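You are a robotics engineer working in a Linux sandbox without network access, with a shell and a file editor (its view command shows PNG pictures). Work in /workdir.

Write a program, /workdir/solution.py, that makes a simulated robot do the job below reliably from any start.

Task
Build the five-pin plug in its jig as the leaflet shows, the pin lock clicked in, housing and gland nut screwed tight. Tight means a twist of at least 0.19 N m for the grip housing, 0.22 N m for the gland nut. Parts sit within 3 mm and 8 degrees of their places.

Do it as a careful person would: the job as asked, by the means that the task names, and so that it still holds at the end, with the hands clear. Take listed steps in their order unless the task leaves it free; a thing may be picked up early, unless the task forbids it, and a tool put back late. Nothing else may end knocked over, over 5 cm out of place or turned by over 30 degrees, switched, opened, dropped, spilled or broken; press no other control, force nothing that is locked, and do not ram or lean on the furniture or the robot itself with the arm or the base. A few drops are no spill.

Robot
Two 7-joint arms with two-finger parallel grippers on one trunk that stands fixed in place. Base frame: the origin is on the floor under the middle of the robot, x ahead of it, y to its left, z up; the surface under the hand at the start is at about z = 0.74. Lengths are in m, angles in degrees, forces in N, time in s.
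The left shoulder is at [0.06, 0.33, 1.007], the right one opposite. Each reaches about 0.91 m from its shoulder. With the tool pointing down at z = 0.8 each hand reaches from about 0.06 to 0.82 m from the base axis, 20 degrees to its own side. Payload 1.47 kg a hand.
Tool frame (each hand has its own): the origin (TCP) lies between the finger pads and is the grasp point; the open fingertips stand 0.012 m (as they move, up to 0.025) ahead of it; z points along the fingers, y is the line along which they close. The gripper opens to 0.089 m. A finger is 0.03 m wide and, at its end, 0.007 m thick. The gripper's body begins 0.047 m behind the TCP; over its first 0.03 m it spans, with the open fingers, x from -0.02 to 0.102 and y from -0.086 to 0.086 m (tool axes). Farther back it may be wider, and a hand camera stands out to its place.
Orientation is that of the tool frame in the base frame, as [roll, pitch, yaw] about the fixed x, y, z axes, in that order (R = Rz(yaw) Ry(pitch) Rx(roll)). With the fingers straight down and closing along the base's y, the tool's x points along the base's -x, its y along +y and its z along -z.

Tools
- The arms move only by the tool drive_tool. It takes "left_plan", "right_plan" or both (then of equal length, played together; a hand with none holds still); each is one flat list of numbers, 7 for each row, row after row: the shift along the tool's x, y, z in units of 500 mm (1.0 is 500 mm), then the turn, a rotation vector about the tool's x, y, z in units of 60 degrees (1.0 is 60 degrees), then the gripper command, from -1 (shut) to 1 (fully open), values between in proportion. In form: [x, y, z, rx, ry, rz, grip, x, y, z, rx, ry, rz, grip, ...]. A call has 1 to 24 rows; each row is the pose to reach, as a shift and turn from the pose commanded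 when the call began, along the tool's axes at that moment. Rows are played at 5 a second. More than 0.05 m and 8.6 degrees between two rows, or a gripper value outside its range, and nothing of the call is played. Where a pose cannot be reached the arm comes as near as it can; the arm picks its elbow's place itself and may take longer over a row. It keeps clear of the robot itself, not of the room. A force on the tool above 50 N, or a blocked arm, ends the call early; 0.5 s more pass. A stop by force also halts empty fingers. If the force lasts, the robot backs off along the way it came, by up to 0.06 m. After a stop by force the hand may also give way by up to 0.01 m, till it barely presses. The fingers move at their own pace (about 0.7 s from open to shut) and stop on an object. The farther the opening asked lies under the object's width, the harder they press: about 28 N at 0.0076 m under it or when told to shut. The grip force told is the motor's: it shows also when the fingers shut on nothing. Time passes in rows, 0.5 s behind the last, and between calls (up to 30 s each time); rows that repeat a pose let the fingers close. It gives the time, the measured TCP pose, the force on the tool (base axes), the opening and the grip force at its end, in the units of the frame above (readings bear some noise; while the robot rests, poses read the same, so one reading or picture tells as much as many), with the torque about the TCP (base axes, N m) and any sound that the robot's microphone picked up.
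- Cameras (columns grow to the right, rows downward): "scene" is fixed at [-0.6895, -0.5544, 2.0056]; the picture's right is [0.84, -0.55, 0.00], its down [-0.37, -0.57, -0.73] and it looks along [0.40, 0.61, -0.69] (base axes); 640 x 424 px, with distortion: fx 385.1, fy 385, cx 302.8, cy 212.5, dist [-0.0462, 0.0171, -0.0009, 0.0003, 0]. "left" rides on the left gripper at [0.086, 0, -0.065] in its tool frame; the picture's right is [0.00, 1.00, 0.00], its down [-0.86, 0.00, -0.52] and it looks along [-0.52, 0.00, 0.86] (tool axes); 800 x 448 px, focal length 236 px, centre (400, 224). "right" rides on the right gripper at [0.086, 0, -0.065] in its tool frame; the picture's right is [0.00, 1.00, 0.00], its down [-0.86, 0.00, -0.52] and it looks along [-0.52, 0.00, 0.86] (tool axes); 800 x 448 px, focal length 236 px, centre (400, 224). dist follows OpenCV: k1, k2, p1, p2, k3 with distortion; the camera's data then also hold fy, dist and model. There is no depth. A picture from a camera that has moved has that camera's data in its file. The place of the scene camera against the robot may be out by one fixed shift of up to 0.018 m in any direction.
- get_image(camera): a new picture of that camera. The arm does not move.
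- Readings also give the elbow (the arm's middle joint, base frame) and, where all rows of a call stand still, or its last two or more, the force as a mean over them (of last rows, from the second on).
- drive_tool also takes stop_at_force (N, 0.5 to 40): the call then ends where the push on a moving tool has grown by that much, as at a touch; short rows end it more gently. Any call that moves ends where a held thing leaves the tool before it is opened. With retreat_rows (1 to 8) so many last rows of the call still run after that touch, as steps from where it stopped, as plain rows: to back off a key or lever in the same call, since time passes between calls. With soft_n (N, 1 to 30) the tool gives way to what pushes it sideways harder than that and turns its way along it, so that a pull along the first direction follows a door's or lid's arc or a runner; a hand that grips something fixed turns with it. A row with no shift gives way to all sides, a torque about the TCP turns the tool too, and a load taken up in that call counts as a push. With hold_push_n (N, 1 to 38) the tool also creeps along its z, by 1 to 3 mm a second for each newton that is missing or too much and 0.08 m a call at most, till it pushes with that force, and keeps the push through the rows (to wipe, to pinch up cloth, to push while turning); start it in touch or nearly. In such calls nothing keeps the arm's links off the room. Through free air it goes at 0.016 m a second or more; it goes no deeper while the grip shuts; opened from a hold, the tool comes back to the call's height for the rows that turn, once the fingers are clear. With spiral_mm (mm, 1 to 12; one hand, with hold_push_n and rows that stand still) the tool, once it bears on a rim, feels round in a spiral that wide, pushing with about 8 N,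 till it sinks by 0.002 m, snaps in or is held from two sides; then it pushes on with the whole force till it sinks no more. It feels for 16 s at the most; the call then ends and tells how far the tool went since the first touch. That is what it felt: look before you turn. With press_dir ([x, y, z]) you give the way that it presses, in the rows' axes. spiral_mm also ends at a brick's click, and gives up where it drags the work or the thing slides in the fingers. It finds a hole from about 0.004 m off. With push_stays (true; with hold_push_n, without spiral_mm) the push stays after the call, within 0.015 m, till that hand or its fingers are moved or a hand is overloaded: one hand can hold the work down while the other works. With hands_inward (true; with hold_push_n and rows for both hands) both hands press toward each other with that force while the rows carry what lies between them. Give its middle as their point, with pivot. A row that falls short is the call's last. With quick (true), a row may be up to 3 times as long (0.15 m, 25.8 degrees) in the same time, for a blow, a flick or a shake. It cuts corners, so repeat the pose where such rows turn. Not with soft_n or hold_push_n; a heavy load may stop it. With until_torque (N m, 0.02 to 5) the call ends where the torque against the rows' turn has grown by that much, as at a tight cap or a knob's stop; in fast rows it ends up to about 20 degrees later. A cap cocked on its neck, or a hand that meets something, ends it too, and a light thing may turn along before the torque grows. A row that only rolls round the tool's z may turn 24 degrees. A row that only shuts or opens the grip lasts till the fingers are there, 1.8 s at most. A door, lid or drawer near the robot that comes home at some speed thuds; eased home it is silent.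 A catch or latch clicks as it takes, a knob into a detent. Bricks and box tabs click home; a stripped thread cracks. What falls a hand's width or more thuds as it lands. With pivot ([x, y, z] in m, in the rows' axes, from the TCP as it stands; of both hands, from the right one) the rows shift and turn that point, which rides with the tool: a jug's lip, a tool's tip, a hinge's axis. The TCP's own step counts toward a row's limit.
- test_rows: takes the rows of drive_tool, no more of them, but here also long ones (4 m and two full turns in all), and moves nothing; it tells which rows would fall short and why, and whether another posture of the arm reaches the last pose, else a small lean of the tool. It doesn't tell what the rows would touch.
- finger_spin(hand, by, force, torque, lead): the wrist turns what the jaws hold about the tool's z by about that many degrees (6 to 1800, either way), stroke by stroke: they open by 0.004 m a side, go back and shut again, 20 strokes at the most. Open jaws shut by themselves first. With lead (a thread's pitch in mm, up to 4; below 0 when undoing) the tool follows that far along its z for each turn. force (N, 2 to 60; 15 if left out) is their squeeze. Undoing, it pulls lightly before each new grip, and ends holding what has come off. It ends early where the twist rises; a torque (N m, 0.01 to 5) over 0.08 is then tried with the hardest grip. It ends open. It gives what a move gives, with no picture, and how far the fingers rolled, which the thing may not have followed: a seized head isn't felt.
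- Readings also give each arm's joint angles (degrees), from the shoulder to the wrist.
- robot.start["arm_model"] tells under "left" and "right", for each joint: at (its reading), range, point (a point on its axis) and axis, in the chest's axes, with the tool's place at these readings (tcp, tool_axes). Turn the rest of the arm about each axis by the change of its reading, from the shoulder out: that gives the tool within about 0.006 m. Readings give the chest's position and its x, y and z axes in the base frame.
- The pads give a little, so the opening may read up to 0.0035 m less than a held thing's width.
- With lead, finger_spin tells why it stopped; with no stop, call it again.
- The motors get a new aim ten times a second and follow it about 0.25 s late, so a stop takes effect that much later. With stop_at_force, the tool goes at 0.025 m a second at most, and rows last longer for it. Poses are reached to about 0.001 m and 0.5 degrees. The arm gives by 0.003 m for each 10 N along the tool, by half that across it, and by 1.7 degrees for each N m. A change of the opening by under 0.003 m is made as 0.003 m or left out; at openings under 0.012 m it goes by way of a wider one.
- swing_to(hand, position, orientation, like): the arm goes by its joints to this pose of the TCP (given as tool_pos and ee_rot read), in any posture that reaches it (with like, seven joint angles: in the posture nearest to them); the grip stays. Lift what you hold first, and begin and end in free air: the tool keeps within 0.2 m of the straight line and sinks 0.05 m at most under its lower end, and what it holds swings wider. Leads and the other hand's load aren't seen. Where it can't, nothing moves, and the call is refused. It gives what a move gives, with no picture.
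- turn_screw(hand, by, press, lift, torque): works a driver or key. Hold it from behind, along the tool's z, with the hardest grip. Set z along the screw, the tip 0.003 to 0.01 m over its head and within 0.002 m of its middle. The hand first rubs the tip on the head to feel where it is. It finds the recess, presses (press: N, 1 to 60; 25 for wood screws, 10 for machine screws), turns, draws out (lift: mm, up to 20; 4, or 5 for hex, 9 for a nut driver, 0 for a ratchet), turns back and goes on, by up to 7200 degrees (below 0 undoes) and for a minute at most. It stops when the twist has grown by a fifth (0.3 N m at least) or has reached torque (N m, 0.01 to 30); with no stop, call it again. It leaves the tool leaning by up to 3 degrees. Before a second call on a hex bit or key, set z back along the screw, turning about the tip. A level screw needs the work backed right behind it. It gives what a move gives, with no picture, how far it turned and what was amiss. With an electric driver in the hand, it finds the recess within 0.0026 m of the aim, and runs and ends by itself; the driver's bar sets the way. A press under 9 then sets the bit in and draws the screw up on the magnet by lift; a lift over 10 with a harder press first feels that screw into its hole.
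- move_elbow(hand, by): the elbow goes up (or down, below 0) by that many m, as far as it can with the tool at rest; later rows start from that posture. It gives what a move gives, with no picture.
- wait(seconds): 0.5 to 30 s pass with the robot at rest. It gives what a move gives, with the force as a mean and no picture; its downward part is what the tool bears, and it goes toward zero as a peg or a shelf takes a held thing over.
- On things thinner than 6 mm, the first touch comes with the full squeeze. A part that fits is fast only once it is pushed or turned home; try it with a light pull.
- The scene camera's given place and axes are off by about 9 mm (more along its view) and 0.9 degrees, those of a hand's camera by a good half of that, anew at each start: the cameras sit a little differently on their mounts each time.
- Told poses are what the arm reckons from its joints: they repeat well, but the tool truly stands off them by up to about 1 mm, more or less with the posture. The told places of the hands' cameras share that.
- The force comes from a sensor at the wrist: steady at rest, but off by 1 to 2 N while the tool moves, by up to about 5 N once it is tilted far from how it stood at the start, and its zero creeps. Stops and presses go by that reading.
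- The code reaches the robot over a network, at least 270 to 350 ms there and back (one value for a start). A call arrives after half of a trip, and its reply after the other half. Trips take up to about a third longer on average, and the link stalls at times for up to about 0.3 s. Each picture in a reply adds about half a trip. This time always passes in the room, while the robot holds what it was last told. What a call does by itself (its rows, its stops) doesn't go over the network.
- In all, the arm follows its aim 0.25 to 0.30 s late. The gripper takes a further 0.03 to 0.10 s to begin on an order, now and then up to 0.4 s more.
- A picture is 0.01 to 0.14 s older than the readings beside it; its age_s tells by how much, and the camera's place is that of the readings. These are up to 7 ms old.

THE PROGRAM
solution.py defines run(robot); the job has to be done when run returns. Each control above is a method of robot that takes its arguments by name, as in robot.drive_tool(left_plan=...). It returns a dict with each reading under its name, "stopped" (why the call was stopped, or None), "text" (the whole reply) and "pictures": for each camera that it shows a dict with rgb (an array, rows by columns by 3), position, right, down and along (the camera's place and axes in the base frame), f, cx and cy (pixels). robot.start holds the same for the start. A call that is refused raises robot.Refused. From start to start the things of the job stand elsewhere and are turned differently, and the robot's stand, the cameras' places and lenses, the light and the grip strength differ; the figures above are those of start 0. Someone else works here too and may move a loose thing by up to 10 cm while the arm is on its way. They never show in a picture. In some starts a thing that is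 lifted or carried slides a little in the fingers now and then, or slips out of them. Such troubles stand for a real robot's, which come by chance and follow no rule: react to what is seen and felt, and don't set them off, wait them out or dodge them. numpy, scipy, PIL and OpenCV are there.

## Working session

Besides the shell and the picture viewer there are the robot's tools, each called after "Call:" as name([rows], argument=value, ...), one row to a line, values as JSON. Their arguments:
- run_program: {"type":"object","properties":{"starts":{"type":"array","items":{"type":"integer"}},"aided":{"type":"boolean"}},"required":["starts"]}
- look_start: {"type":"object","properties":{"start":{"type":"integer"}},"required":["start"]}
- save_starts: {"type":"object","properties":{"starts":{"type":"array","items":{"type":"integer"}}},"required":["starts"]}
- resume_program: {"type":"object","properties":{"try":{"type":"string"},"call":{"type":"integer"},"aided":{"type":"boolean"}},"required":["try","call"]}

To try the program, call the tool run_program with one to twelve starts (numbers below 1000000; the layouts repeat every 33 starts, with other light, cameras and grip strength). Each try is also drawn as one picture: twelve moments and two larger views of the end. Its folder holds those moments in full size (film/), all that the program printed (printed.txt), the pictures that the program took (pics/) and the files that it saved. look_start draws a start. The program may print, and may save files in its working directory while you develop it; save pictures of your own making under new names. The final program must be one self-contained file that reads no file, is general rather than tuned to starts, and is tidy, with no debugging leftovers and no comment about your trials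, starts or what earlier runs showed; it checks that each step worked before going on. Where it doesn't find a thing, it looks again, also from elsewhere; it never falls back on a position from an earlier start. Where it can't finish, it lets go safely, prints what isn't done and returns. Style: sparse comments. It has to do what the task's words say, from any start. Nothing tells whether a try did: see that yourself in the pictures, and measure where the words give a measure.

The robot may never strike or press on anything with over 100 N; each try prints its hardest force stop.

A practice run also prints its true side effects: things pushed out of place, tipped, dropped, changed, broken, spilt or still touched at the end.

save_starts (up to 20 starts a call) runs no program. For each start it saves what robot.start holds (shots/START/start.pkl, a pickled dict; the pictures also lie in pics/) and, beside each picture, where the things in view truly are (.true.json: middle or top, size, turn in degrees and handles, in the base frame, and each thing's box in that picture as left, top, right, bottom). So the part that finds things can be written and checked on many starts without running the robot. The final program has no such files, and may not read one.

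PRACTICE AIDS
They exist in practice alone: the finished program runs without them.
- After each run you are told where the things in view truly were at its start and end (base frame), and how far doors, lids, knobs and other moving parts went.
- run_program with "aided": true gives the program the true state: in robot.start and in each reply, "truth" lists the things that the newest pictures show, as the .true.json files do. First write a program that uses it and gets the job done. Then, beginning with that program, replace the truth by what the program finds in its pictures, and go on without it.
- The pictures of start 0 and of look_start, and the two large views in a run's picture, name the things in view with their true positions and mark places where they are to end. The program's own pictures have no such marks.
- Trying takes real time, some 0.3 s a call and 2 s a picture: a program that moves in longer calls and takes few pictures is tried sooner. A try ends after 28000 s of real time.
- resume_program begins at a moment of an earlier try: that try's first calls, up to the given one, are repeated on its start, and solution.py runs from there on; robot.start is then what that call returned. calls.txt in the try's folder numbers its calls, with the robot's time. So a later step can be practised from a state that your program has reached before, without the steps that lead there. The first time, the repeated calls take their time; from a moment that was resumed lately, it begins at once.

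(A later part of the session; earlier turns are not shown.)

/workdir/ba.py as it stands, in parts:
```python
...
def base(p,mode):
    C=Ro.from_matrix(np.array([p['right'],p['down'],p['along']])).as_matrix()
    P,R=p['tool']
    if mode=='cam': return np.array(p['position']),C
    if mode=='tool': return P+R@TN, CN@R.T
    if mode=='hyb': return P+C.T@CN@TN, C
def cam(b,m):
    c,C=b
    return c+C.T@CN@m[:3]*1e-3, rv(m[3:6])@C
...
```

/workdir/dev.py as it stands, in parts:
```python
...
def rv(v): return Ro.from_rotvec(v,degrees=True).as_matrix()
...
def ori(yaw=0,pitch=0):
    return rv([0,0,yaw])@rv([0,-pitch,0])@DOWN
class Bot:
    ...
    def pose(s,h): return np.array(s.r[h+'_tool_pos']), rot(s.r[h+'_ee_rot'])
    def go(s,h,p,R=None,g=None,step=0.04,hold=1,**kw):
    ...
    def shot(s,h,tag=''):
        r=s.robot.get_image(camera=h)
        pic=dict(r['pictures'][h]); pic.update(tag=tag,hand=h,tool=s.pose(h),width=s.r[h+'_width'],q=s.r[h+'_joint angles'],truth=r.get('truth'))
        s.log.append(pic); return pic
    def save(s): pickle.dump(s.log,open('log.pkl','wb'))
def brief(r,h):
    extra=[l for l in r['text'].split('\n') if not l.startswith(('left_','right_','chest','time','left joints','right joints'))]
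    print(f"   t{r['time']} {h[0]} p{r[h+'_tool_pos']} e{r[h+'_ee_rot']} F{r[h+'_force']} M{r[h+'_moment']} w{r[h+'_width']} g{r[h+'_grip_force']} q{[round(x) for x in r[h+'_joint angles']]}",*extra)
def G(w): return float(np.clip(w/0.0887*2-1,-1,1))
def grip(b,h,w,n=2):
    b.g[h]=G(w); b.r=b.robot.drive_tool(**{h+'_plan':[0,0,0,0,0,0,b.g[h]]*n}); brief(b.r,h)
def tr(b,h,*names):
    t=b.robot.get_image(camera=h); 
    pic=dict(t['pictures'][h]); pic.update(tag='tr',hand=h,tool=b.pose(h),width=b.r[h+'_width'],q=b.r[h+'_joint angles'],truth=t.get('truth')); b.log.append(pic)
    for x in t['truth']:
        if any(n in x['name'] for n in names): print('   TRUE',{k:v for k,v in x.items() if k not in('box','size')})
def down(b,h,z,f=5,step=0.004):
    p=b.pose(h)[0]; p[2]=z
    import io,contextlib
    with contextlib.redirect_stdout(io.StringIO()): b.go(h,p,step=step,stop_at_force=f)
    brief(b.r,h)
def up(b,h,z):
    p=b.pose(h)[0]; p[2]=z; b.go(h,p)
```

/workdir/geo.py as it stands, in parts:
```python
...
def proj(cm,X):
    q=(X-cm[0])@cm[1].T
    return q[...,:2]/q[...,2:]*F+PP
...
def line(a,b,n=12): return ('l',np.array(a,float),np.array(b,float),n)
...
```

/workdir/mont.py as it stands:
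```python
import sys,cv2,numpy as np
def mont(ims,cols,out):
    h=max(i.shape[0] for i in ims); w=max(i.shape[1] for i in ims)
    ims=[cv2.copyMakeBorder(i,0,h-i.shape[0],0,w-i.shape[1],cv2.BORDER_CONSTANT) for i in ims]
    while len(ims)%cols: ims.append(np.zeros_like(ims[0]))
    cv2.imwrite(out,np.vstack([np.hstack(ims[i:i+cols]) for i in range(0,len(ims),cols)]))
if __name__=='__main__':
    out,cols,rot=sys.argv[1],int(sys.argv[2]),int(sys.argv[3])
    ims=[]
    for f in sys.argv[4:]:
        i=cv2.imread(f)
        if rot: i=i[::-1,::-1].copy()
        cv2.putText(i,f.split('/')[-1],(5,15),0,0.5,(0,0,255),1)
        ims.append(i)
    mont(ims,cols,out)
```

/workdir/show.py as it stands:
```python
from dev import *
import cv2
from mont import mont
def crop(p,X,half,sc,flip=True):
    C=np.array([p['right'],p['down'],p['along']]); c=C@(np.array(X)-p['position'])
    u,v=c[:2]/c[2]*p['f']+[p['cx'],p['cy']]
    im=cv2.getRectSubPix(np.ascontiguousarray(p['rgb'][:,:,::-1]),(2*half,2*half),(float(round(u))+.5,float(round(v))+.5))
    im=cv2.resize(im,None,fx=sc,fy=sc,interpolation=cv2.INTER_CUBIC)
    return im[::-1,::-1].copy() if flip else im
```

View /workdir/v/m.png

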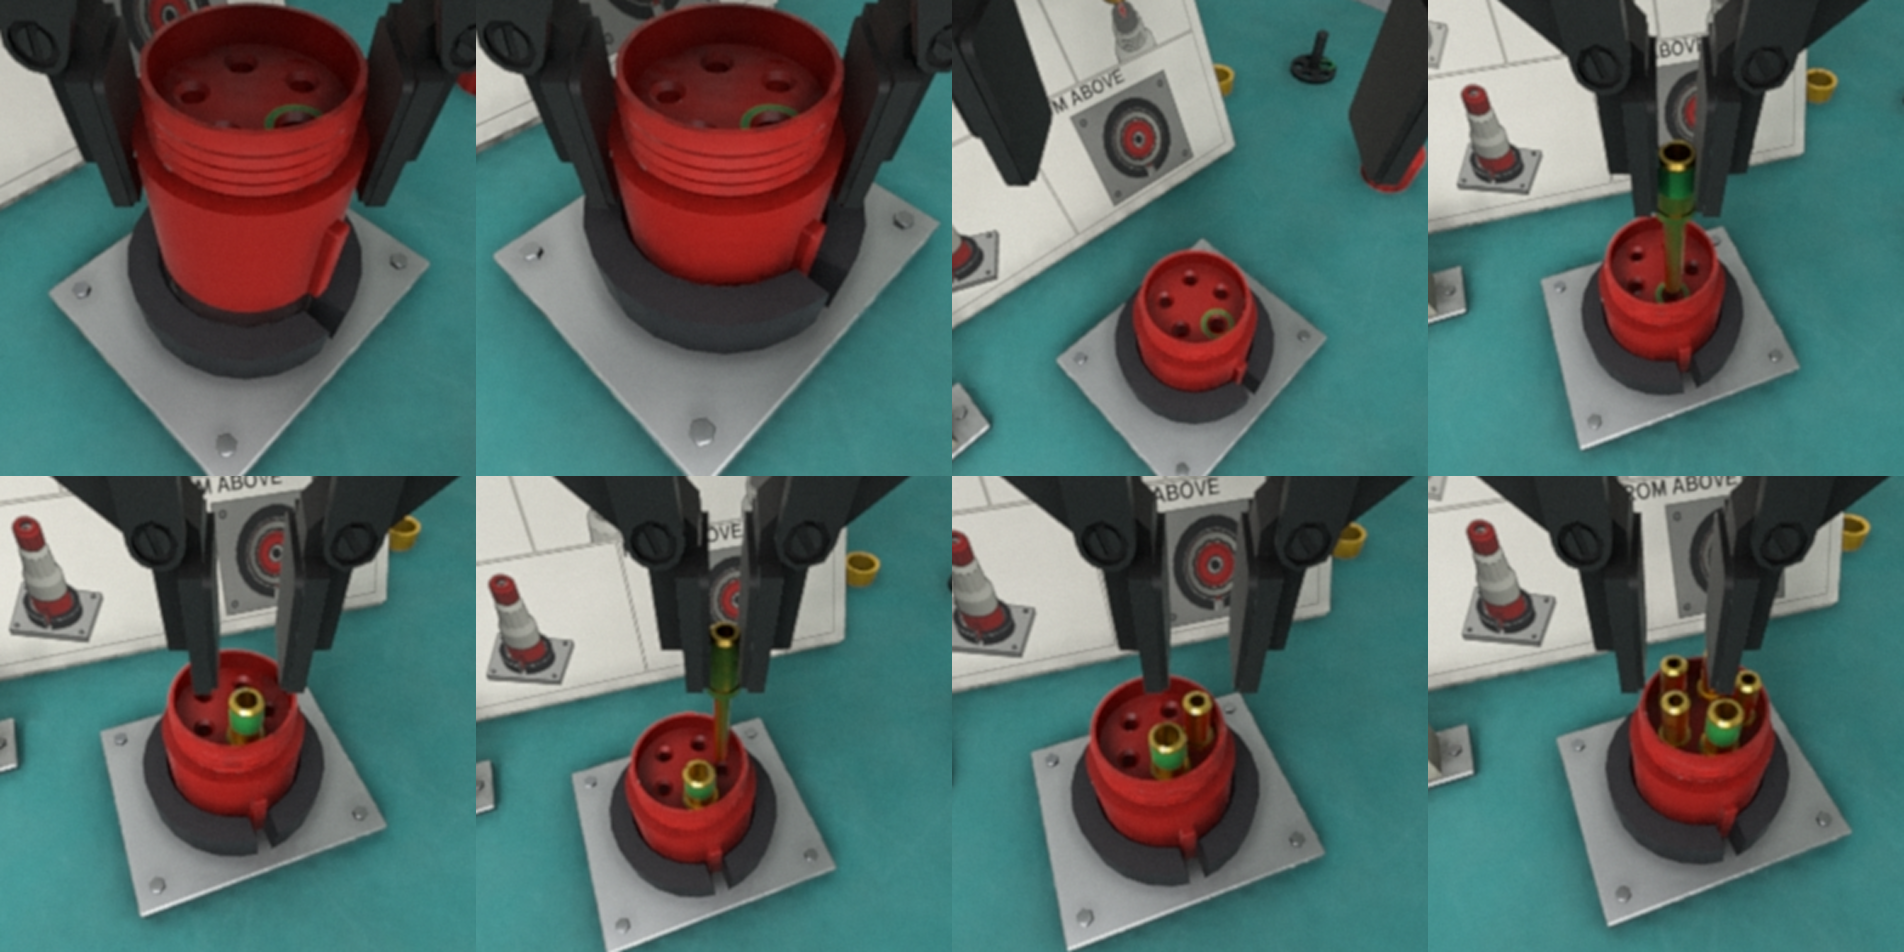

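```bash
cd /workdir; cat > solution.py <<'E'
import sys; sys.path.insert(0,'/workdir')
from dev import *
def run(robot):
    b=Bot(robot); h='right'
    b.go('left',[0.45,0.35,1.0],ori(-90))
    b.go(h,[0.7575,-0.2105,0.88],ori(-20),g=G(0.03)); b.go(h,[0.7575,-0.2105,0.82]); b.go(h,[0.7575,-0.2105,0.782],step=0.01)
    grip(b,h,0); up(b,h,0.86); b.go(h,[0.5,0.0,0.86],ori(-83)); b.go(h,[0.5,0,0.79]); down(b,h,0.775,3); grip(b,h,0.03); up(b,h,0.88); tr(b,h,'lock')
    # housing
    yaw=-86; a=rv([0,0,yaw])@rv([0,99.4,0])@np.array([0,0,1.]); c=np.array([0.4947,-0.2021,0.7658]); P=c+a*0.0125
    R=ori(-86,-60)
    print(R)
    b.go(h,P+[0,0,0.2],ori(-86),g=1); b.go(h,P+[0,0,0.1],R); brief(b.r,h); b.go(h,P+[0,0,0.05],R); down(b,h,P[2]+0.002,6,0.01); tr(b,h,'housing')
    grip(b,h,0.0); up(b,h,0.9); tr(b,h,'housing'); 
    b.go(h,[0.5,-0.15,0.9],ori(-86,39.4)); brief(b.r,h); tr(b,h,'housing')
    b.go(h,[0.5,-0.15,0.9],ori(0,39.4)); brief(b.r,h)
    b.go(h,[0.5,-0.15,0.83]); down(b,h,0.79,4); tr(b,h,'housing'); grip(b,h,0.0887); 
    p,R=b.pose(h); b.go(h,p-R[:,2]*0.06); up(b,h,0.95); tr(b,h,'housing')
    b.go(h,[0.45,-0.35,1.0],ori(-30))
    h='left'
    b.go(h,[0.5,0.0,0.9],ori(-90),g=G(0.03)); b.go(h,[0.5,0.0,0.82]); tr(b,h,'lock')
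    b.save()
E
```

```text
(no output)
```

Call:
resume_program(try="005_start0", call=84, aided=true)

```text
start 0: the program ran to its end; ended at 207 s after 34 calls; force stops 0; side effects: none; picture: runs/006_start0/film.png
truly, at the start (base frame, m): front shell middle [0.486, 0.105, 0.774], turned -165.0 degrees; brass pin middle [0.7, 0.37, 0.783], turned -90.0 degrees; brass pin middle [0.7, 0.34, 0.783], turned -90.0 degrees; green-banded earth pin middle [0.7, 0.31, 0.785], turned -90.0 degrees; brass pin middle [0.7, 0.28, 0.783], turned -90.0 degrees; brass pin middle [0.7, 0.25, 0.783], turned -90.0 degrees; cord seal middle [0.571, -0.288, 0.75], turned -40.0 degrees; clamp ring middle [0.811, -0.118, 0.747], turned -174.0 degrees; pin lock middle [0.758, -0.209, 0.76], turned -27.0 degrees; grip housing middle [0.496, -0.2, 0.766], turned -85.0 degrees; gland nut middle [0.626, -0.13, 0.756], turned -93.0 degrees
truly, at the end (base frame, m): front shell middle [0.628, 0.099, 0.786], turned -90.0 degrees; cord seal middle [0.571, -0.288, 0.75], turned -40.0 degrees; clamp ring middle [0.811, -0.118, 0.747], turned -174.0 degrees; pin lock middle [0.5, -0.001, 0.76], turned -92.0 degrees; grip housing middle [0.5, -0.148, 0.792], turned 178.0 degrees; gland nut middle [0.626, -0.13, 0.756], turned -93.0 degrees; leaflet middle [0.848, 0.141, 0.873], turned -94.0 degrees; scrap tray middle [0.64, -0.58, 0.755], turned -90.0 degrees
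 w0.0121 g28.2 q[168, -47, -123, 106, -49, 55, -30] stopped in row 3 (right hand): the force on the tool changed by as much as was asked; the commanded pose now lies on the row's line, as far along as the tool got
   t165.7 r p[0.5001, -0.0008, 0.7844] e[-180.0, 0.0, 97.1] F[0.0, 0.2, -0.2] M[-0.02, 0.01, -0.01] w0.0301 g0.1 q[168, -47, -123, 106, -49, 55, -30]
   TRUE {'name': 'pin lock', 'centre': [0.5, -0.001, 0.76], 'yaw': -92.0, 'tilt': 0, 'foot_top_z': [0.74, 0.779]}
[[-0.0349  0.9976 -0.0604]
 [ 0.4988  0.0698  0.8639]
 [ 0.866  -0.     -0.5   ]]
   t172.9 r p[0.4962, -0.2147, 0.8641] e[180.0, -60.0, 93.9] F[-0.3, -0.1, -0.3] M[0.04, -0.02, -0.06] w0.0887 g0.1 q[96, -78, -99, 129, -23, 49, -83]
   t177.3 r p[0.4951, -0.2145, 0.7655] e[-179.9, -59.9, 93.8] F[-0.2, -0.1, -0.4] M[0.06, -0.02, -0.04] w0.0887 g0.1 q[100, -83, -112, 126, -29, 43, -90]
   TRUE {'name': 'grip housing', 'centre': [0.496, -0.2, 0.766], 'yaw': -85.0, 'tilt': 99, 'foot_top_z': [0.728, 0.805]}
   t179.5 r p[0.4951, -0.2146, 0.7655] e[-179.9, -59.9, 93.8] F[-0.3, -0.1, -0.4] M[0.04, -0.02, -0.05] w0.0497 g28.3 q[100, -83, -112, 126, -29, 43, -90]
   TRUE {'name': 'grip housing', 'centre': [0.494, -0.199, 0.902], 'yaw': -76.0, 'tilt': 101, 'foot_top_z': [0.861, 0.943]}
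   t185.6 r p[0.5, -0.1506, 0.9005] e[-180.0, 39.6, 94.3] F[0.1, -0.8, -0.3] M[0.12, 0.02, -0.03] w0.0497 g27.8 q[169, -36, -119, 102, -55, 98, -29]
   TRUE {'name': 'grip housing', 'centre': [0.5, -0.15, 0.886], 'yaw': 93.0, 'tilt': 2, 'foot_top_z': [0.832, 0.939]}
   t189.3 r p[0.5002, -0.1496, 0.9003] e[179.4, 39.4, 179.4] F[-0.9, -0.5, -1.8] M[0.05, -0.2, 0.02] w0.0497 g27.8 q[107, -38, -78, 145, -97, 48, -84]
   t193.1 r p[0.4999, -0.1505, 0.8079] e[179.4, 39.4, 179.4] F[-1.0, -0.4, -0.9] M[0.03, -0.14, 0.0] w0.0497 g27.8 q[125, -40, -101, 144, -116, 47, -69] stopped in row 7 (right hand): the force on the tool changed by as much as was asked; the commanded pose now lies on the row's line, as far along as the tool got
   TRUE {'name': 'grip housing', 'centre': [0.5, -0.149, 0.793], 'yaw': 178.0, 'tilt': 1, 'foot_top_z': [0.74, 0.847]}
   t195.3 r p[0.5, -0.1506, 0.8079] e[179.3, 39.4, 179.3] F[-0.6, -0.4, -1.2] M[0.04, -0.15, 0.01] w0.0887 g0.1 q[125, -40, -101, 144, -116, 47, -69]
   TRUE {'name': 'grip housing', 'centre': [0.5, -0.148, 0.792], 'yaw': 178.0, 'tilt': 0, 'foot_top_z': [0.74, 0.845]}
   TRUE {'name': 'pin lock', 'centre': [0.5, -0.001, 0.76], 'yaw': -92.0, 'tilt': 0, 'foot_top_z': [0.74, 0.779]}
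```

```bash
cd /workdir; cat > solution.py <<'E'
import sys; sys.path.insert(0,'/workdir')
from dev import *
def run(robot):
    b=Bot(robot); h='left'; b.g[h]=G(0.03)
    J=np.array([0.630,0.0993,0])
    b.go(h,[0.5,-0.0018,0.80],ori(-90)); b.go(h,[0.5,-0.0018,0.782],ori(-90),step=0.01); grip(b,h,0); up(b,h,0.90)
    b.go(h,J+[0,0,0.90],ori(-88)); b.go(h,J+[0,0,0.885],ori(-88)); tr(b,h,'lock')
    down(b,h,0.85,4); tr(b,h,'lock')
    for f in (8,12,16,22):
        b.r=robot.drive_tool(left_plan=[0,0,0,0,0,0,-1]*6,hold_push_n=f); brief(b.r,h); tr(b,h,'lock')
    grip(b,h,0.03); up(b,h,0.91); tr(b,h,'lock')
    up(b,h,0.95)
    b.go(h,[0.5,-0.1488,0.95],ori(-90),g=1); b.go(h,[0.5,-0.1488,0.88]); b.go(h,[0.5,-0.1488,0.815],step=0.015); grip(b,h,0); up(b,h,0.95); tr(b,h,'housing')
    b.go(h,J+[0,0,0.95]); b.go(h,J+[0,0,0.91],step=0.01); tr(b,h,'housing')
    down(b,h,0.86,5); tr(b,h,'housing')
    for i in range(4):
        b.r=robot.finger_spin(hand=h,by=720,lead=3,torque=0.3); brief(b.r,h); print(b.r.keys()); tr(b,h,'housing','shell')
        if b.r['stopped']: break
    b.save()
E
```

```text
(no output)
```

Call:
resume_program(try="006_start0", call=118, aided=true)

```text
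start 0: the program ran to its end; ended at 303 s after 34 calls; force stops 0; side effects: none; picture: runs/007_start0/film.png
truly, at the start (base frame, m): front shell middle [0.486, 0.105, 0.774], turned -165.0 degrees; brass pin middle [0.7, 0.37, 0.783], turned -90.0 degrees; brass pin middle [0.7, 0.34, 0.783], turned -90.0 degrees; green-banded earth pin middle [0.7, 0.31, 0.785], turned -90.0 degrees; brass pin middle [0.7, 0.28, 0.783], turned -90.0 degrees; brass pin middle [0.7, 0.25, 0.783], turned -90.0 degrees; cord seal middle [0.571, -0.288, 0.75], turned -40.0 degrees; clamp ring middle [0.811, -0.118, 0.747], turned -174.0 degrees; pin lock middle [0.758, -0.209, 0.76], turned -27.0 degrees; grip housing middle [0.496, -0.2, 0.766], turned -85.0 degrees; gland nut middle [0.626, -0.13, 0.756], turned -93.0 degrees
truly, at the end (base frame, m): front shell middle [0.628, 0.099, 0.786], turned -90.0 degrees; cord seal middle [0.571, -0.288, 0.75], turned -40.0 degrees; clamp ring middle [0.811, -0.118, 0.747], turned -174.0 degrees; grip housing middle [0.63, 0.099, 0.855], turned 179.0 degrees; gland nut middle [0.626, -0.13, 0.756], turned -93.0 degrees; leaflet middle [0.848, 0.141, 0.873], turned -94.0 degrees; scrap tray middle [0.64, -0.58, 0.755], turned -90.0 degrees
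33, 35, -14, 88, 10, 59, 108]
   TRUE {'name': 'pin lock', 'centre': [0.631, 0.099, 0.837], 'yaw': -88.0, 'tilt': 0, 'foot_top_z': [0.817, 0.856]}
   t228.8 l p[0.6308, 0.0983, 0.8591] e[179.9, 0.2, 91.9] F[-9.1, 3.3, 22.5] M[0.16, 0.36, -0.05] w0.0124 g27.7 q[33, 35, -14, 87, 10, 59, 108]
   TRUE {'name': 'pin lock', 'centre': [0.631, 0.099, 0.837], 'yaw': -88.0, 'tilt': 0, 'foot_top_z': [0.817, 0.856]}
   t231.3 l p[0.6313, 0.0983, 0.8587] e[180.0, 0.2, 91.9] F[0.3, -0.6, 1.5] M[0.01, 0.01, 0.01] w0.0301 g0.1 q[33, 35, -14, 87, 10, 59, 108]
short left [0.6313 0.0983 0.91  ] [0.6296 0.0988 0.8955] None
   TRUE {'name': 'pin lock', 'centre': [0.63, 0.099, 0.834], 'yaw': -89.0, 'tilt': 0, 'foot_top_z': [0.814, 0.853]}
short left [ 0.5    -0.1488  0.95  ] [ 0.5003 -0.1492  0.9476] None
   t243.3 l p[0.5001, -0.1495, 0.8155] e[-179.9, -0.3, 90.0] F[-0.3, 0.2, 0.4] M[0.05, -0.02, 0.01] w0.0481 g28.3 q[53, 45, -8, 77, 6, 59, 134]
   TRUE {'name': 'grip housing', 'centre': [0.5, -0.149, 0.927], 'yaw': 179.0, 'tilt': 0, 'foot_top_z': [0.874, 0.98]}
   TRUE {'name': 'grip housing', 'centre': [0.63, 0.099, 0.887], 'yaw': 179.0, 'tilt': 0, 'foot_top_z': [0.834, 0.94]}
   t253.3 l p[0.6296, 0.0991, 0.8858] e[-180.0, -0.2, 90.0] F[0.0, -0.1, 0.7] M[0.02, -0.08, 0.0] w0.0481 g28.1 q[32, 33, -13, 86, 8, 62, 107] stopped in row 9 (left hand): the force on the tool changed by as much as was asked; the commanded pose now lies on the row's line, as far along as the tool got
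   TRUE {'name': 'grip housing', 'centre': [0.63, 0.099, 0.863], 'yaw': 179.0, 'tilt': 0, 'foot_top_z': [0.81, 0.915]}
   t302.8 l p[0.6297, 0.0997, 0.8789] e[-179.8, 0.1, -91.1] F[0.1, -0.3, 0.2] M[0.07, 0.02, 0.0] w0.0713 g0.0 q[8, 34, 18, 87, -12, 61, -62] fingers rolled: 675.0 strokes: 6 stopped: the twist at the wrist rose to the torque asked for
dict_keys(['stopped', 'text', 'time', 'left_tool_pos', 'left_ee_rot', 'left_force', 'left_mean force', 'left_moment', 'left_width', 'left_grip_force', 'left_joint angles', 'left_elbow', 'right_tool_pos', 'right_ee_rot', 'right_force', 'right_mean force', 'right_moment', 'right_width', 'right_grip_force', 'right_joint angles', 'right_elbow', 'chest position', 'chest axes', 'fingers rolled', 'strokes', 'truth', 'pictures'])
   TRUE {'name': 'front shell', 'centre': [0.628, 0.099, 0.786], 'yaw': -90.0, 'tilt': 0, 'foot_top_z': [0.752, 0.82]}
   TRUE {'name': 'grip housing', 'centre': [0.63, 0.099, 0.855], 'yaw': 179.0, 'tilt': 0, 'foot_top_z': [0.802, 0.907]}
```

```bash
cd /workdir; head -20 runs/007_start0/printed.txt | cut -c1-330; python3 - <<'E'
from show import *
L=pickle.load(open('runs/007_start0/log.pkl','rb'))
L0=pickle.load(open('runs/006_start0/log.pkl','rb'))
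ims=[cv2.resize(p['rgb'][::-1,::-1,::-1][60:340,260:540],None,fx=1.7,fy=1.7,interpolation=cv2.INTER_CUBIC) for p in [L[i] for i in (0,1,5,6,8,10)]+[L0[2],L0[4]]]
mont(ims,4,'v/m.png')
E
```

```text
   t211.0 l p[0.5005, -0.0017, 0.782] e[180.0, 0.1, 90.0] F[0.5, 0.2, 0.7] M[-0.01, 0.04, 0.0] w0.0124 g28.4 q[46, 30, -10, 109, 8, 42, 122]
   TRUE {'name': 'pin lock', 'centre': [0.63, 0.1, 0.863], 'yaw': -88.0, 'tilt': 0, 'foot_top_z': [0.843, 0.883]}
   t218.4 l p[0.6302, 0.0978, 0.8743] e[-179.9, 0.0, 92.0] F[0.0, -0.2, 0.5] M[0.04, 0.02, 0.0] w0.0124 g28.1 q[33, 34, -14, 86, 9, 61, 109] stopped in row 5 (left hand): the force on the tool changed by as much as was asked; the commanded pose now lies on the row's line, as far along as the tool got
   TRUE {'name': 'pin lock', 'centre': [0.63, 0.099, 0.852], 'yaw': -88.0, 'tilt': 0, 'foot_top_z': [0.832, 0.872]}
   t221.0 l p[0.6299, 0.0985, 0.8589] e[180.0, 0.0, 92.0] F[-0.4, 0.2, 2.8] M[0.01, 0.0, 0.01] w0.0124 g27.7 q[33, 35, -14, 88, 10, 59, 108]
   TRUE {'name': 'pin lock', 'centre': [0.63, 0.1, 0.837], 'yaw': -88.0, 'tilt': 0, 'foot_top_z': [0.817, 0.856]}
   t223.6 l p[0.6305, 0.0983, 0.8591] e[179.9, 0.2, 92.0] F[-3.6, 1.1, 11.7] M[0.07, 0.17, -0.01] w0.0124 g27.7 q[33, 35, -14, 88, 10, 59, 108]
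   TRUE {'name': 'pin lock', 'centre': [0.631, 0.099, 0.837], 'yaw': -88.0, 'tilt': 0, 'foot_top_z': [0.817, 0.856]}
   t226.1 l p[0.6306, 0.0983, 0.8591] e[179.9, 0.2, 92.0] F[-5.3, 1.8, 14.8] M[0.09, 0.23, -0.02] w0.0124 g27.9 q[33, 35, -14, 88, 10, 59, 108]
   TRUE {'name': 'pin lock', 'centre': [0.631, 0.099, 0.837], 'yaw': -88.0, 'tilt': 0, 'foot_top_z': [0.817, 0.856]}
   t228.8 l p[0.6308, 0.0983, 0.8591] e[179.9, 0.2, 91.9] F[-9.1, 3.3, 22.5] M[0.16, 0.36, -0.05] w0.0124 g27.7 q[33, 35, -14, 87, 10, 59, 108]
   TRUE {'name': 'pin lock', 'centre': [0.631, 0.099, 0.837], 'yaw': -88.0, 'tilt': 0, 'foot_top_z': [0.817, 0.856]}
   t231.3 l p[0.6313, 0.0983, 0.8587] e[180.0, 0.2, 91.9] F[0.3, -0.6, 1.5] M[0.01, 0.01, 0.01] w0.0301 g0.1 q[33, 35, -14, 87, 10, 59, 108]
short left [0.6313 0.0983 0.91  ] [0.6296 0.0988 0.8955] None
   TRUE {'name': 'pin lock', 'centre': [0.63, 0.099, 0.834], 'yaw': -89.0, 'tilt': 0, 'foot_top_z': [0.814, 0.853]}
short left [ 0.5    -0.1488  0.95  ] [ 0.5003 -0.1492  0.9476] None
   t243.3 l p[0.5001, -0.1495, 0.8155] e[-179.9, -0.3, 90.0] F[-0.3, 0.2, 0.4] M[0.05, -0.02, 0.01] w0.0481 g28.3 q[53, 45, -8, 77, 6, 59, 134]
   TRUE {'name': 'grip housing', 'centre': [0.5, -0.149, 0.927], 'yaw': 179.0, 'tilt': 0, 'foot_top_z': [0.874, 0.98]}
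   TRUE {'name': 'grip housing', 'centre': [0.63, 0.099, 0.887], 'yaw': 179.0, 'tilt': 0, 'foot_top_z': [0.834, 0.94]}
   t253.3 l p[0.6296, 0.0991, 0.8858] e[-180.0, -0.2, 90.0] F[0.0, -0.1, 0.7] M[0.02, -0.08, 0.0] w0.0481 g28.1 q[32, 33, -13, 86, 8, 62, 107] stopped in row 9 (left hand): the force on the tool changed by as much as was asked; the commanded pose now lies on the row's line, as far along as the tool got
```

View /workdir/v/m.png

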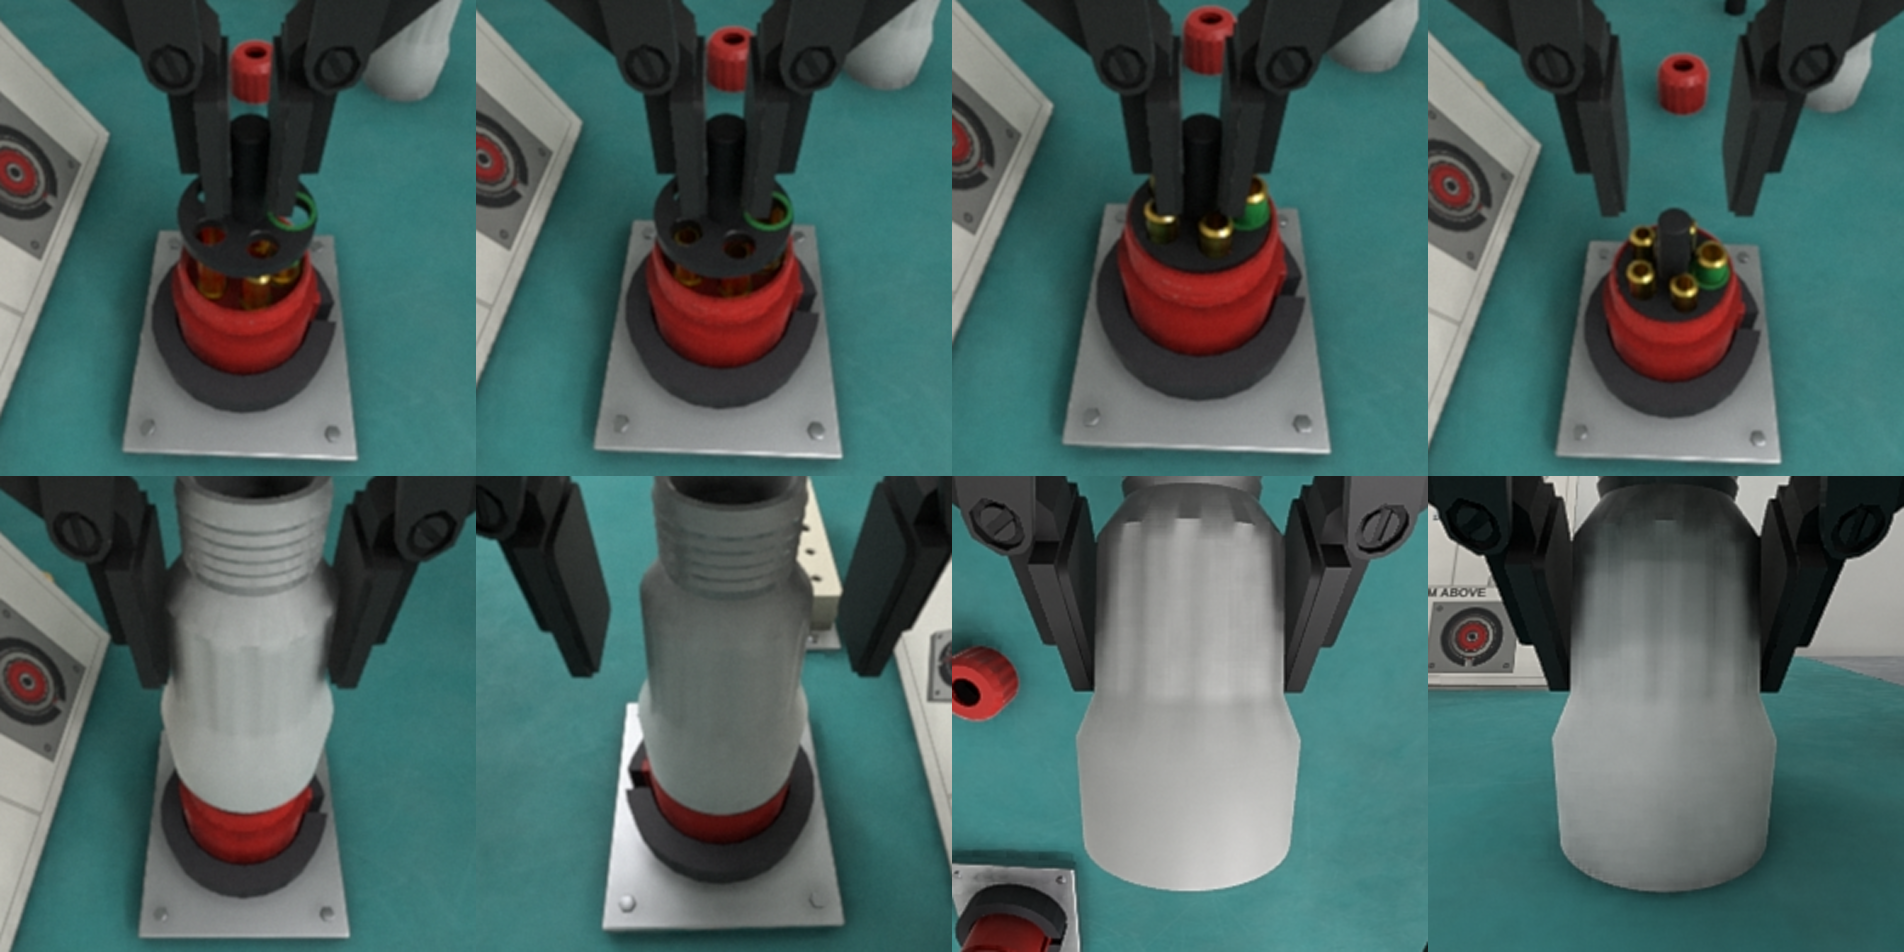

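```bash
cd /workdir; cat >> dev.py <<'E'
def tip(w): return float(np.interp(w,[0,0.012,0.022,0.045,0.067,0.0887],[0.0245,0.0248,0.0245,0.0225,0.0185,0.0122]))
E
cat > solution.py <<'E'
import sys; sys.path.insert(0,'/workdir')
from dev import *
def run(robot):
    b=Bot(robot); h='left'; b.g[h]=G(0.0713)
    J=np.array([0.630,0.0993,0])
    up(b,h,0.96); tr(b,h,'housing'); b.go(h,[0.5,0.35,1.0],ori(-150)); b.go(h,[0.5,0.35,1.0],ori(-60))
    h='right'
    for n,p,R,z,y in (('seal',[0.5695,-0.2894],ori(-30),0.770,-0.05),('ring',[0.8107,-0.1204],ori(0,22),0.7705,0.02),('nut',[0.6255,-0.1317],ori(-30),0.770,0.09)):
        b.go(h,p+[0.9],R,g=G(0.065)); b.go(h,p+[0.82],R); b.go(h,p+[z],R,step=0.01); grip(b,h,0); up(b,h,0.88); tr(b,h,n)
        b.go(h,[0.48,y,0.88]); b.go(h,[0.48,y,0.79]); down(b,h,0.76,3); grip(b,h,0.065); up(b,h,0.9); tr(b,h,n)
    b.go(h,[0.45,-0.35,1.0],ori(-30))
    b.save()
E
```

```text
(no output)
```

Call:
resume_program(try="007_start0", call=152, aided=true)

```text
start 0: the program ran to its end; ended at 331 s after 41 calls; force stops 1, the hardest at 50 N; side effects: none; picture: runs/008_start0/film.png
truly, at the start (base frame, m): front shell middle [0.486, 0.105, 0.774], turned -165.0 degrees; brass pin middle [0.7, 0.37, 0.783], turned -90.0 degrees; brass pin middle [0.7, 0.34, 0.783], turned -90.0 degrees; green-banded earth pin middle [0.7, 0.31, 0.785], turned -90.0 degrees; brass pin middle [0.7, 0.28, 0.783], turned -90.0 degrees; brass pin middle [0.7, 0.25, 0.783], turned -90.0 degrees; cord seal middle [0.571, -0.288, 0.75], turned -40.0 degrees; clamp ring middle [0.811, -0.118, 0.747], turned -174.0 degrees; pin lock middle [0.758, -0.209, 0.76], turned -27.0 degrees; grip housing middle [0.496, -0.2, 0.766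], turned -85.0 degrees; gland nut middle [0.626, -0.13, 0.756], turned -93.0 degrees
truly, at the end (base frame, m): front shell middle [0.628, 0.1, 0.786], turned -89.0 degrees; brass pin middle [0.624, 0.114, 0.797], turned -103.0 degrees; brass pin middle [0.641, 0.109, 0.797], turned -104.0 degrees; green-banded earth pin middle [0.615, 0.1, 0.795], turned -90.0 degrees; brass pin middle [0.642, 0.091, 0.797], turned -102.0 degrees; brass pin middle [0.625, 0.086, 0.797], turned -104.0 degrees; cord seal middle [0.48, -0.049, 0.75], turned -41.0 degrees; clamp ring middle [0.481, 0.022, 0.747], turned -174.0 degrees; pin lock middle [0.466, 0.088, 0.754], turned 42.0 degrees; grip housing middle [0.359, -0.067, 0.766], turned -156.0 degrees; gland nut middle [0.497, 0.091, 0.761], turned -106.0 degrees; scrap tray middle [0.64, -0.58, 0.755], turned -90.0 degrees; leaflet middle [0.862, 0.159, 0.873], turned -92.0 degrees
 as far along as the tool got
   t284.4 r p[0.48, -0.0504, 0.7705] e[-179.9, -0.1, 150.2] F[0.4, 0.1, 0.1] M[-0.01, 0.07, -0.03] w0.0652 g0.1 q[152, -54, -111, 116, -62, 59, -77]
   TRUE {'name': 'cord seal', 'centre': [0.48, -0.049, 0.75], 'yaw': -41.0, 'tilt': 0, 'foot_top_z': [0.74, 0.761]}
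short right [ 0.8107 -0.1204  0.82  ] [ 0.8134 -0.1214  0.8302] stopped in row 3 (right hand): the force on the tool passed its limit at 50 N (the readings are from after the stop); the commanded pose is now the measured one
   t295.0 r p[0.81, -0.12, 0.7698] e[179.8, 22.2, 179.8] F[-0.1, -0.1, -0.6] M[0.01, -0.04, -0.03] w0.0308 g27.5 q[171, -80, -118, 53, -80, 58, -135] stops so far: 1, the hardest at 50 N
   TRUE {'name': 'clamp ring', 'centre': [0.812, -0.118, 0.858], 'yaw': -174.0, 'tilt': 0, 'foot_top_z': [0.851, 0.865]}
   t304.1 r p[0.48, 0.0205, 0.769] e[179.9, 22.2, 179.9] F[-0.2, -0.2, -0.4] M[0.02, -0.05, -0.02] w0.0308 g27.5 q[164, -53, -113, 118, -89, 57, -79] stops so far: 1, the hardest at 50 N stopped in row 8 (right hand): the force on the tool changed by as much as was asked; the commanded pose now lies on the row's line, as far along as the tool got
   t305.8 r p[0.4801, 0.0206, 0.769] e[179.9, 22.2, 179.8] F[-0.2, 0.0, -0.5] M[0.02, -0.05, -0.02] w0.0648 g0.0 q[164, -53, -113, 118, -89, 57, -79] stops so far: 1, the hardest at 50 N
   TRUE {'name': 'clamp ring', 'centre': [0.481, 0.022, 0.747], 'yaw': -174.0, 'tilt': 0, 'foot_top_z': [0.74, 0.754]}
   t315.9 r p[0.6256, -0.1313, 0.7706] e[179.9, 0.0, 150.2] F[0.2, -0.3, -0.3] M[0.05, 0.03, -0.03] w0.0425 g27.7 q[152, -65, -113, 91, -64, 68, -97] stops so far: 1, the hardest at 50 N
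   TRUE {'name': 'gland nut', 'centre': [0.626, -0.131, 0.865], 'yaw': -93.0, 'tilt': 0, 'foot_top_z': [0.849, 0.882]}
short right [0.48 0.09 0.79] [0.4814 0.0902 0.7952] None
   t323.7 r p[0.4802, 0.0907, 0.7949] e[179.6, -0.1, 150.3] F[0.3, 0.1, -0.3] M[-0.01, 0.05, -0.03] w0.0419 g27.7 q[175, -65, -108, 93, -65, 72, -71] stops so far: 1, the hardest at 50 N stopped in row 2 (right hand): the force on the tool changed by as much as was asked; the commanded pose now lies on the row's line, as far along as the tool got
   t325.4 r p[0.4801, 0.0898, 0.7953] e[-179.9, -0.1, 150.2] F[0.2, 0.1, -0.5] M[0.0, 0.04, -0.03] w0.0652 g0.0 q[175, -65, -108, 92, -65, 72, -71] stops so far: 1, the hardest at 50 N
   TRUE {'name': 'gland nut', 'centre': [0.497, 0.091, 0.761], 'yaw': -106.0, 'tilt': 90, 'foot_top_z': [0.737, 0.785]}
```

```bash
cd /workdir; tail -8 runs/007_start0/calls.txt; sed -n '146,160p' runs/008_start0/calls.txt; head -12 runs/008_start0/printed.txt | cut -c1-300
```

```text
145 245.5 s get_image
146 248.3 s drive_tool
147 250.2 s drive_tool
148 250.5 s get_image
149 253.3 s drive_tool
150 253.6 s get_image
151 302.8 s finger_spin
152 303.1 s get_image
146 249.2 s drive_tool
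147 251.0 s drive_tool
148 251.3 s get_image
149 255.2 s drive_tool
150 255.5 s get_image
151 258.1 s finger_spin
152 258.4 s get_image
153 260.2 s drive_tool
154 260.5 s get_image
155 263.3 s drive_tool
156 266.8 s drive_tool
157 268.9 s drive_tool
158 270.3 s drive_tool
159 272.6 s drive_tool
160 274.3 s drive_tool
   TRUE {'name': 'grip housing', 'centre': [0.359, -0.067, 0.766], 'yaw': -156.0, 'tilt': 99, 'foot_top_z': [0.717, 0.816]}
   t274.3 r p[0.5696, -0.2894, 0.7704] e[-179.9, -0.1, 150.2] F[0.1, 0.0, 0.3] M[0.0, 0.04, -0.03] w0.0196 g27.6 q[123, -58, -109, 114, -65, 63, -105]
   TRUE {'name': 'cord seal', 'centre': [0.57, -0.288, 0.86], 'yaw': -41.0, 'tilt': 0, 'foot_top_z': [0.849, 0.87]}
   t282.8 r p[0.48, -0.0503, 0.7706] e[-179.9, -0.1, 150.2] F[0.4, -0.1, 0.6] M[-0.02, 0.08, -0.03] w0.0196 g27.7 q[152, -54, -111, 116, -62, 59, -77] stopped in row 7 (right hand): the force on the tool changed by as much as was asked; the commanded pose now lies on the row's line, as far along as 
   t284.4 r p[0.48, -0.0504, 0.7705] e[-179.9, -0.1, 150.2] F[0.4, 0.1, 0.1] M[-0.01, 0.07, -0.03] w0.0652 g0.1 q[152, -54, -111, 116, -62, 59, -77]
   TRUE {'name': 'cord seal', 'centre': [0.48, -0.049, 0.75], 'yaw': -41.0, 'tilt': 0, 'foot_top_z': [0.74, 0.761]}
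short right [ 0.8107 -0.1204  0.82  ] [ 0.8134 -0.1214  0.8302] stopped in row 3 (right hand): the force on the tool passed its limit at 50 N (the readings are from after the stop); the commanded pose is now the measured one
   t295.0 r p[0.81, -0.12, 0.7698] e[179.8, 22.2, 179.8] F[-0.1, -0.1, -0.6] M[0.01, -0.04, -0.03] w0.0308 g27.5 q[171, -80, -118, 53, -80, 58, -135] stops so far: 1, the hardest at 50 N
   TRUE {'name': 'clamp ring', 'centre': [0.812, -0.118, 0.858], 'yaw': -174.0, 'tilt': 0, 'foot_top_z': [0.851, 0.865]}
   t304.1 r p[0.48, 0.0205, 0.769] e[179.9, 22.2, 179.9] F[-0.2, -0.2, -0.4] M[0.02, -0.05, -0.02] w0.0308 g27.5 q[164, -53, -113, 118, -89, 57, -79] stops so far: 1, the hardest at 50 N stopped in row 8 (right hand): the force on the tool changed by as much as was asked; the commanded pose now lies
   t305.8 r p[0.4801, 0.0206, 0.769] e[179.9, 22.2, 179.8] F[-0.2, 0.0, -0.5] M[0.02, -0.05, -0.02] w0.0648 g0.0 q[164, -53, -113, 118, -89, 57, -79] stops so far: 1, the hardest at 50 N
   TRUE {'name': 'clamp ring', 'centre': [0.481, 0.022, 0.747], 'yaw': -174.0, 'tilt': 0, 'foot_top_z': [0.74, 0.754]}
```

View /workdir/runs/008_start0/film.png

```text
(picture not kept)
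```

```bash
cd /workdir; cat > solution.py <<'E'
import sys; sys.path.insert(0,'/workdir')
from dev import *
def run(robot):
    b=Bot(robot)
    b.go('right',[0.45,-0.2,1.0],ori(0))
    b.go('right',[0.45,-0.12,1.03],ori(90,59)@np.eye(3)) if 0 else None
    b.go('right',[0.45,-0.2,1.0],ori(-90))
    b.go('right',[0.45,-0.16,0.98],ori(-90,-90))
    b.go('right',[0.45,-0.16,0.90],ori(-90,-100)); brief(b.r,'right')
    b.go('left',[0.45,0.3,1.0],ori(-90))
    for yaw,g in ((-90,1),(-90,0),(-90,-1),(-180,1),(-180,-1)):
        b.go('left',[0.45,0.08,0.88],ori(yaw),g=g,hold=4); brief(b.r,'left'); p=b.shot('right','g'); p['other']=b.pose('left'); p['ow']=b.r['left_width']; p['oq']=b.r['left_joint angles']
    b.go('left',[0.45,-0.06,0.96],ori(-180),g=-1,hold=4); p=b.shot('right','g'); p['other']=b.pose('left'); p['ow']=b.r['left_width']
    b.save()
E
```

```text
(no output)
```

Call:
run_program(starts=[0], aided=true)

```text
start 0: the program ran to its end; ended at 32 s after 17 calls; force stops 0; side effects: none; picture: runs/009_start0/film.png
truly, at the start (base frame, m): front shell middle [0.486, 0.105, 0.774], turned -165.0 degrees; brass pin middle [0.7, 0.37, 0.783], turned -90.0 degrees; brass pin middle [0.7, 0.34, 0.783], turned -90.0 degrees; green-banded earth pin middle [0.7, 0.31, 0.785], turned -90.0 degrees; brass pin middle [0.7, 0.28, 0.783], turned -90.0 degrees; brass pin middle [0.7, 0.25, 0.783], turned -90.0 degrees; cord seal middle [0.571, -0.288, 0.75], turned -40.0 degrees; clamp ring middle [0.811, -0.118, 0.747], turned -174.0 degrees; pin lock middle [0.758, -0.209, 0.76], turned -27.0 degrees; grip housing middle [0.496, -0.2, 0.766], turned -85.0 degrees; gland nut middle [0.626, -0.13, 0.756], turned -93.0 degrees
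truly, at the end (base frame, m): front shell middle [0.486, 0.105, 0.774], turned -165.0 degrees; brass pin middle [0.7, 0.37, 0.783], turned -90.0 degrees; brass pin middle [0.7, 0.34, 0.783], turned -90.0 degrees; green-banded earth pin middle [0.7, 0.31, 0.785], turned -90.0 degrees; brass pin middle [0.7, 0.28, 0.783], turned -90.0 degrees; brass pin middle [0.7, 0.25, 0.783], turned -90.0 degrees; clamp ring middle [0.811, -0.118, 0.747], turned -174.0 degrees; pin lock middle [0.758, -0.209, 0.76], turned -27.0 degrees; grip housing middle [0.496, -0.2, 0.766], turned -85.0 degrees; gland nut middle [0.626, -0.13, 0.756], turned -93.0 degrees
   t9.5 r p[0.4504, -0.1605, 0.9003] e[1.3, -79.8, -91.4] F[-0.5, -1.0, 0.2] M[-0.04, 0.03, -0.09] w0.0887 g0.0 q[88, -102, -109, 138, -3, 44, -107]
   t16.0 l p[0.4495, 0.0803, 0.8806] e[-179.9, -0.1, 90.1] F[0.1, -0.3, 0.4] M[0.04, 0.01, -0.01] w0.0887 g0.1 q[-11, 7, 44, 126, -6, 49, 128]
   t18.4 l p[0.4503, 0.0804, 0.8798] e[179.8, 0.1, 89.8] F[0.1, 0.0, -0.2] M[-0.01, 0.01, -0.01] w0.0439 g0.1 q[-11, 7, 44, 126, -6, 49, 127]
   t20.8 l p[0.4503, 0.0804, 0.8799] e[179.8, 0.1, 89.8] F[0.1, -0.1, 0.0] M[0.02, 0.02, -0.01] w0.0 g21.7 q[-11, 7, 44, 126, -6, 49, 127]
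   t25.4 l p[0.4499, 0.0791, 0.8797] e[-179.6, 0.2, 0.2] F[-0.1, -0.1, 0.4] M[0.01, -0.02, -0.01] w0.0887 g0.0 q[-21, 9, 55, 126, -10, 50, 41]
   t27.7 l p[0.4499, 0.081, 0.8801] e[179.7, -0.2, -0.1] F[-0.3, -0.1, 0.2] M[0.02, -0.04, -0.01] w0.0 g22.5 q[-22, 8, 56, 126, -9, 49, 39]
```

```bash
cd /workdir; cat > /tmp/g.py <<'E'
import sys; sys.path.insert(0,'/workdir')
from geo import *
L=pickle.load(open('runs/009_start0/log.pkl','rb'))
m=np.array([1.4,2.42,.79,.29,1.21,-.36])
ims=[]
for i,ax in ((0,1),(1,1),(2,1),(3,0)):
    p=L[i]; P,R=p['other']; cm=cam(base(p,'cam'),m)
    s=1.6; a=(np.arange(400)-200)/s; z=(np.arange(720)-640)/s
    A,Z=np.meshgrid(a,z); X=np.zeros(A.shape+(3,)); X[...,ax]=A; X[...,2]=Z
    uv=proj(cm,X@R.T*1e-3+P).astype(np.float32)
    im=cv2.remap(p['rgb'][:,:,::-1].copy(),uv[...,0],uv[...,1],cv2.INTER_CUBIC)
    im=(255*(im/255.)**0.6).astype(np.uint8)
    for t in range(-120,121,20):
        cv2.line(im,(int(200+t*s),0),(int(200+t*s),719),(0,0,255) if t%100==0 else (0,200,255),1)
    for t in range(-400,41,20):
        cv2.line(im,(0,int(640+t*s)),(399,int(640+t*s)),(0,0,255) if t%100==0 else (0,200,255),1)
    ims.append(im)
mont(ims,4,'v/m.png')
E
python3 /tmp/g.py
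```

```text
(no output)
```

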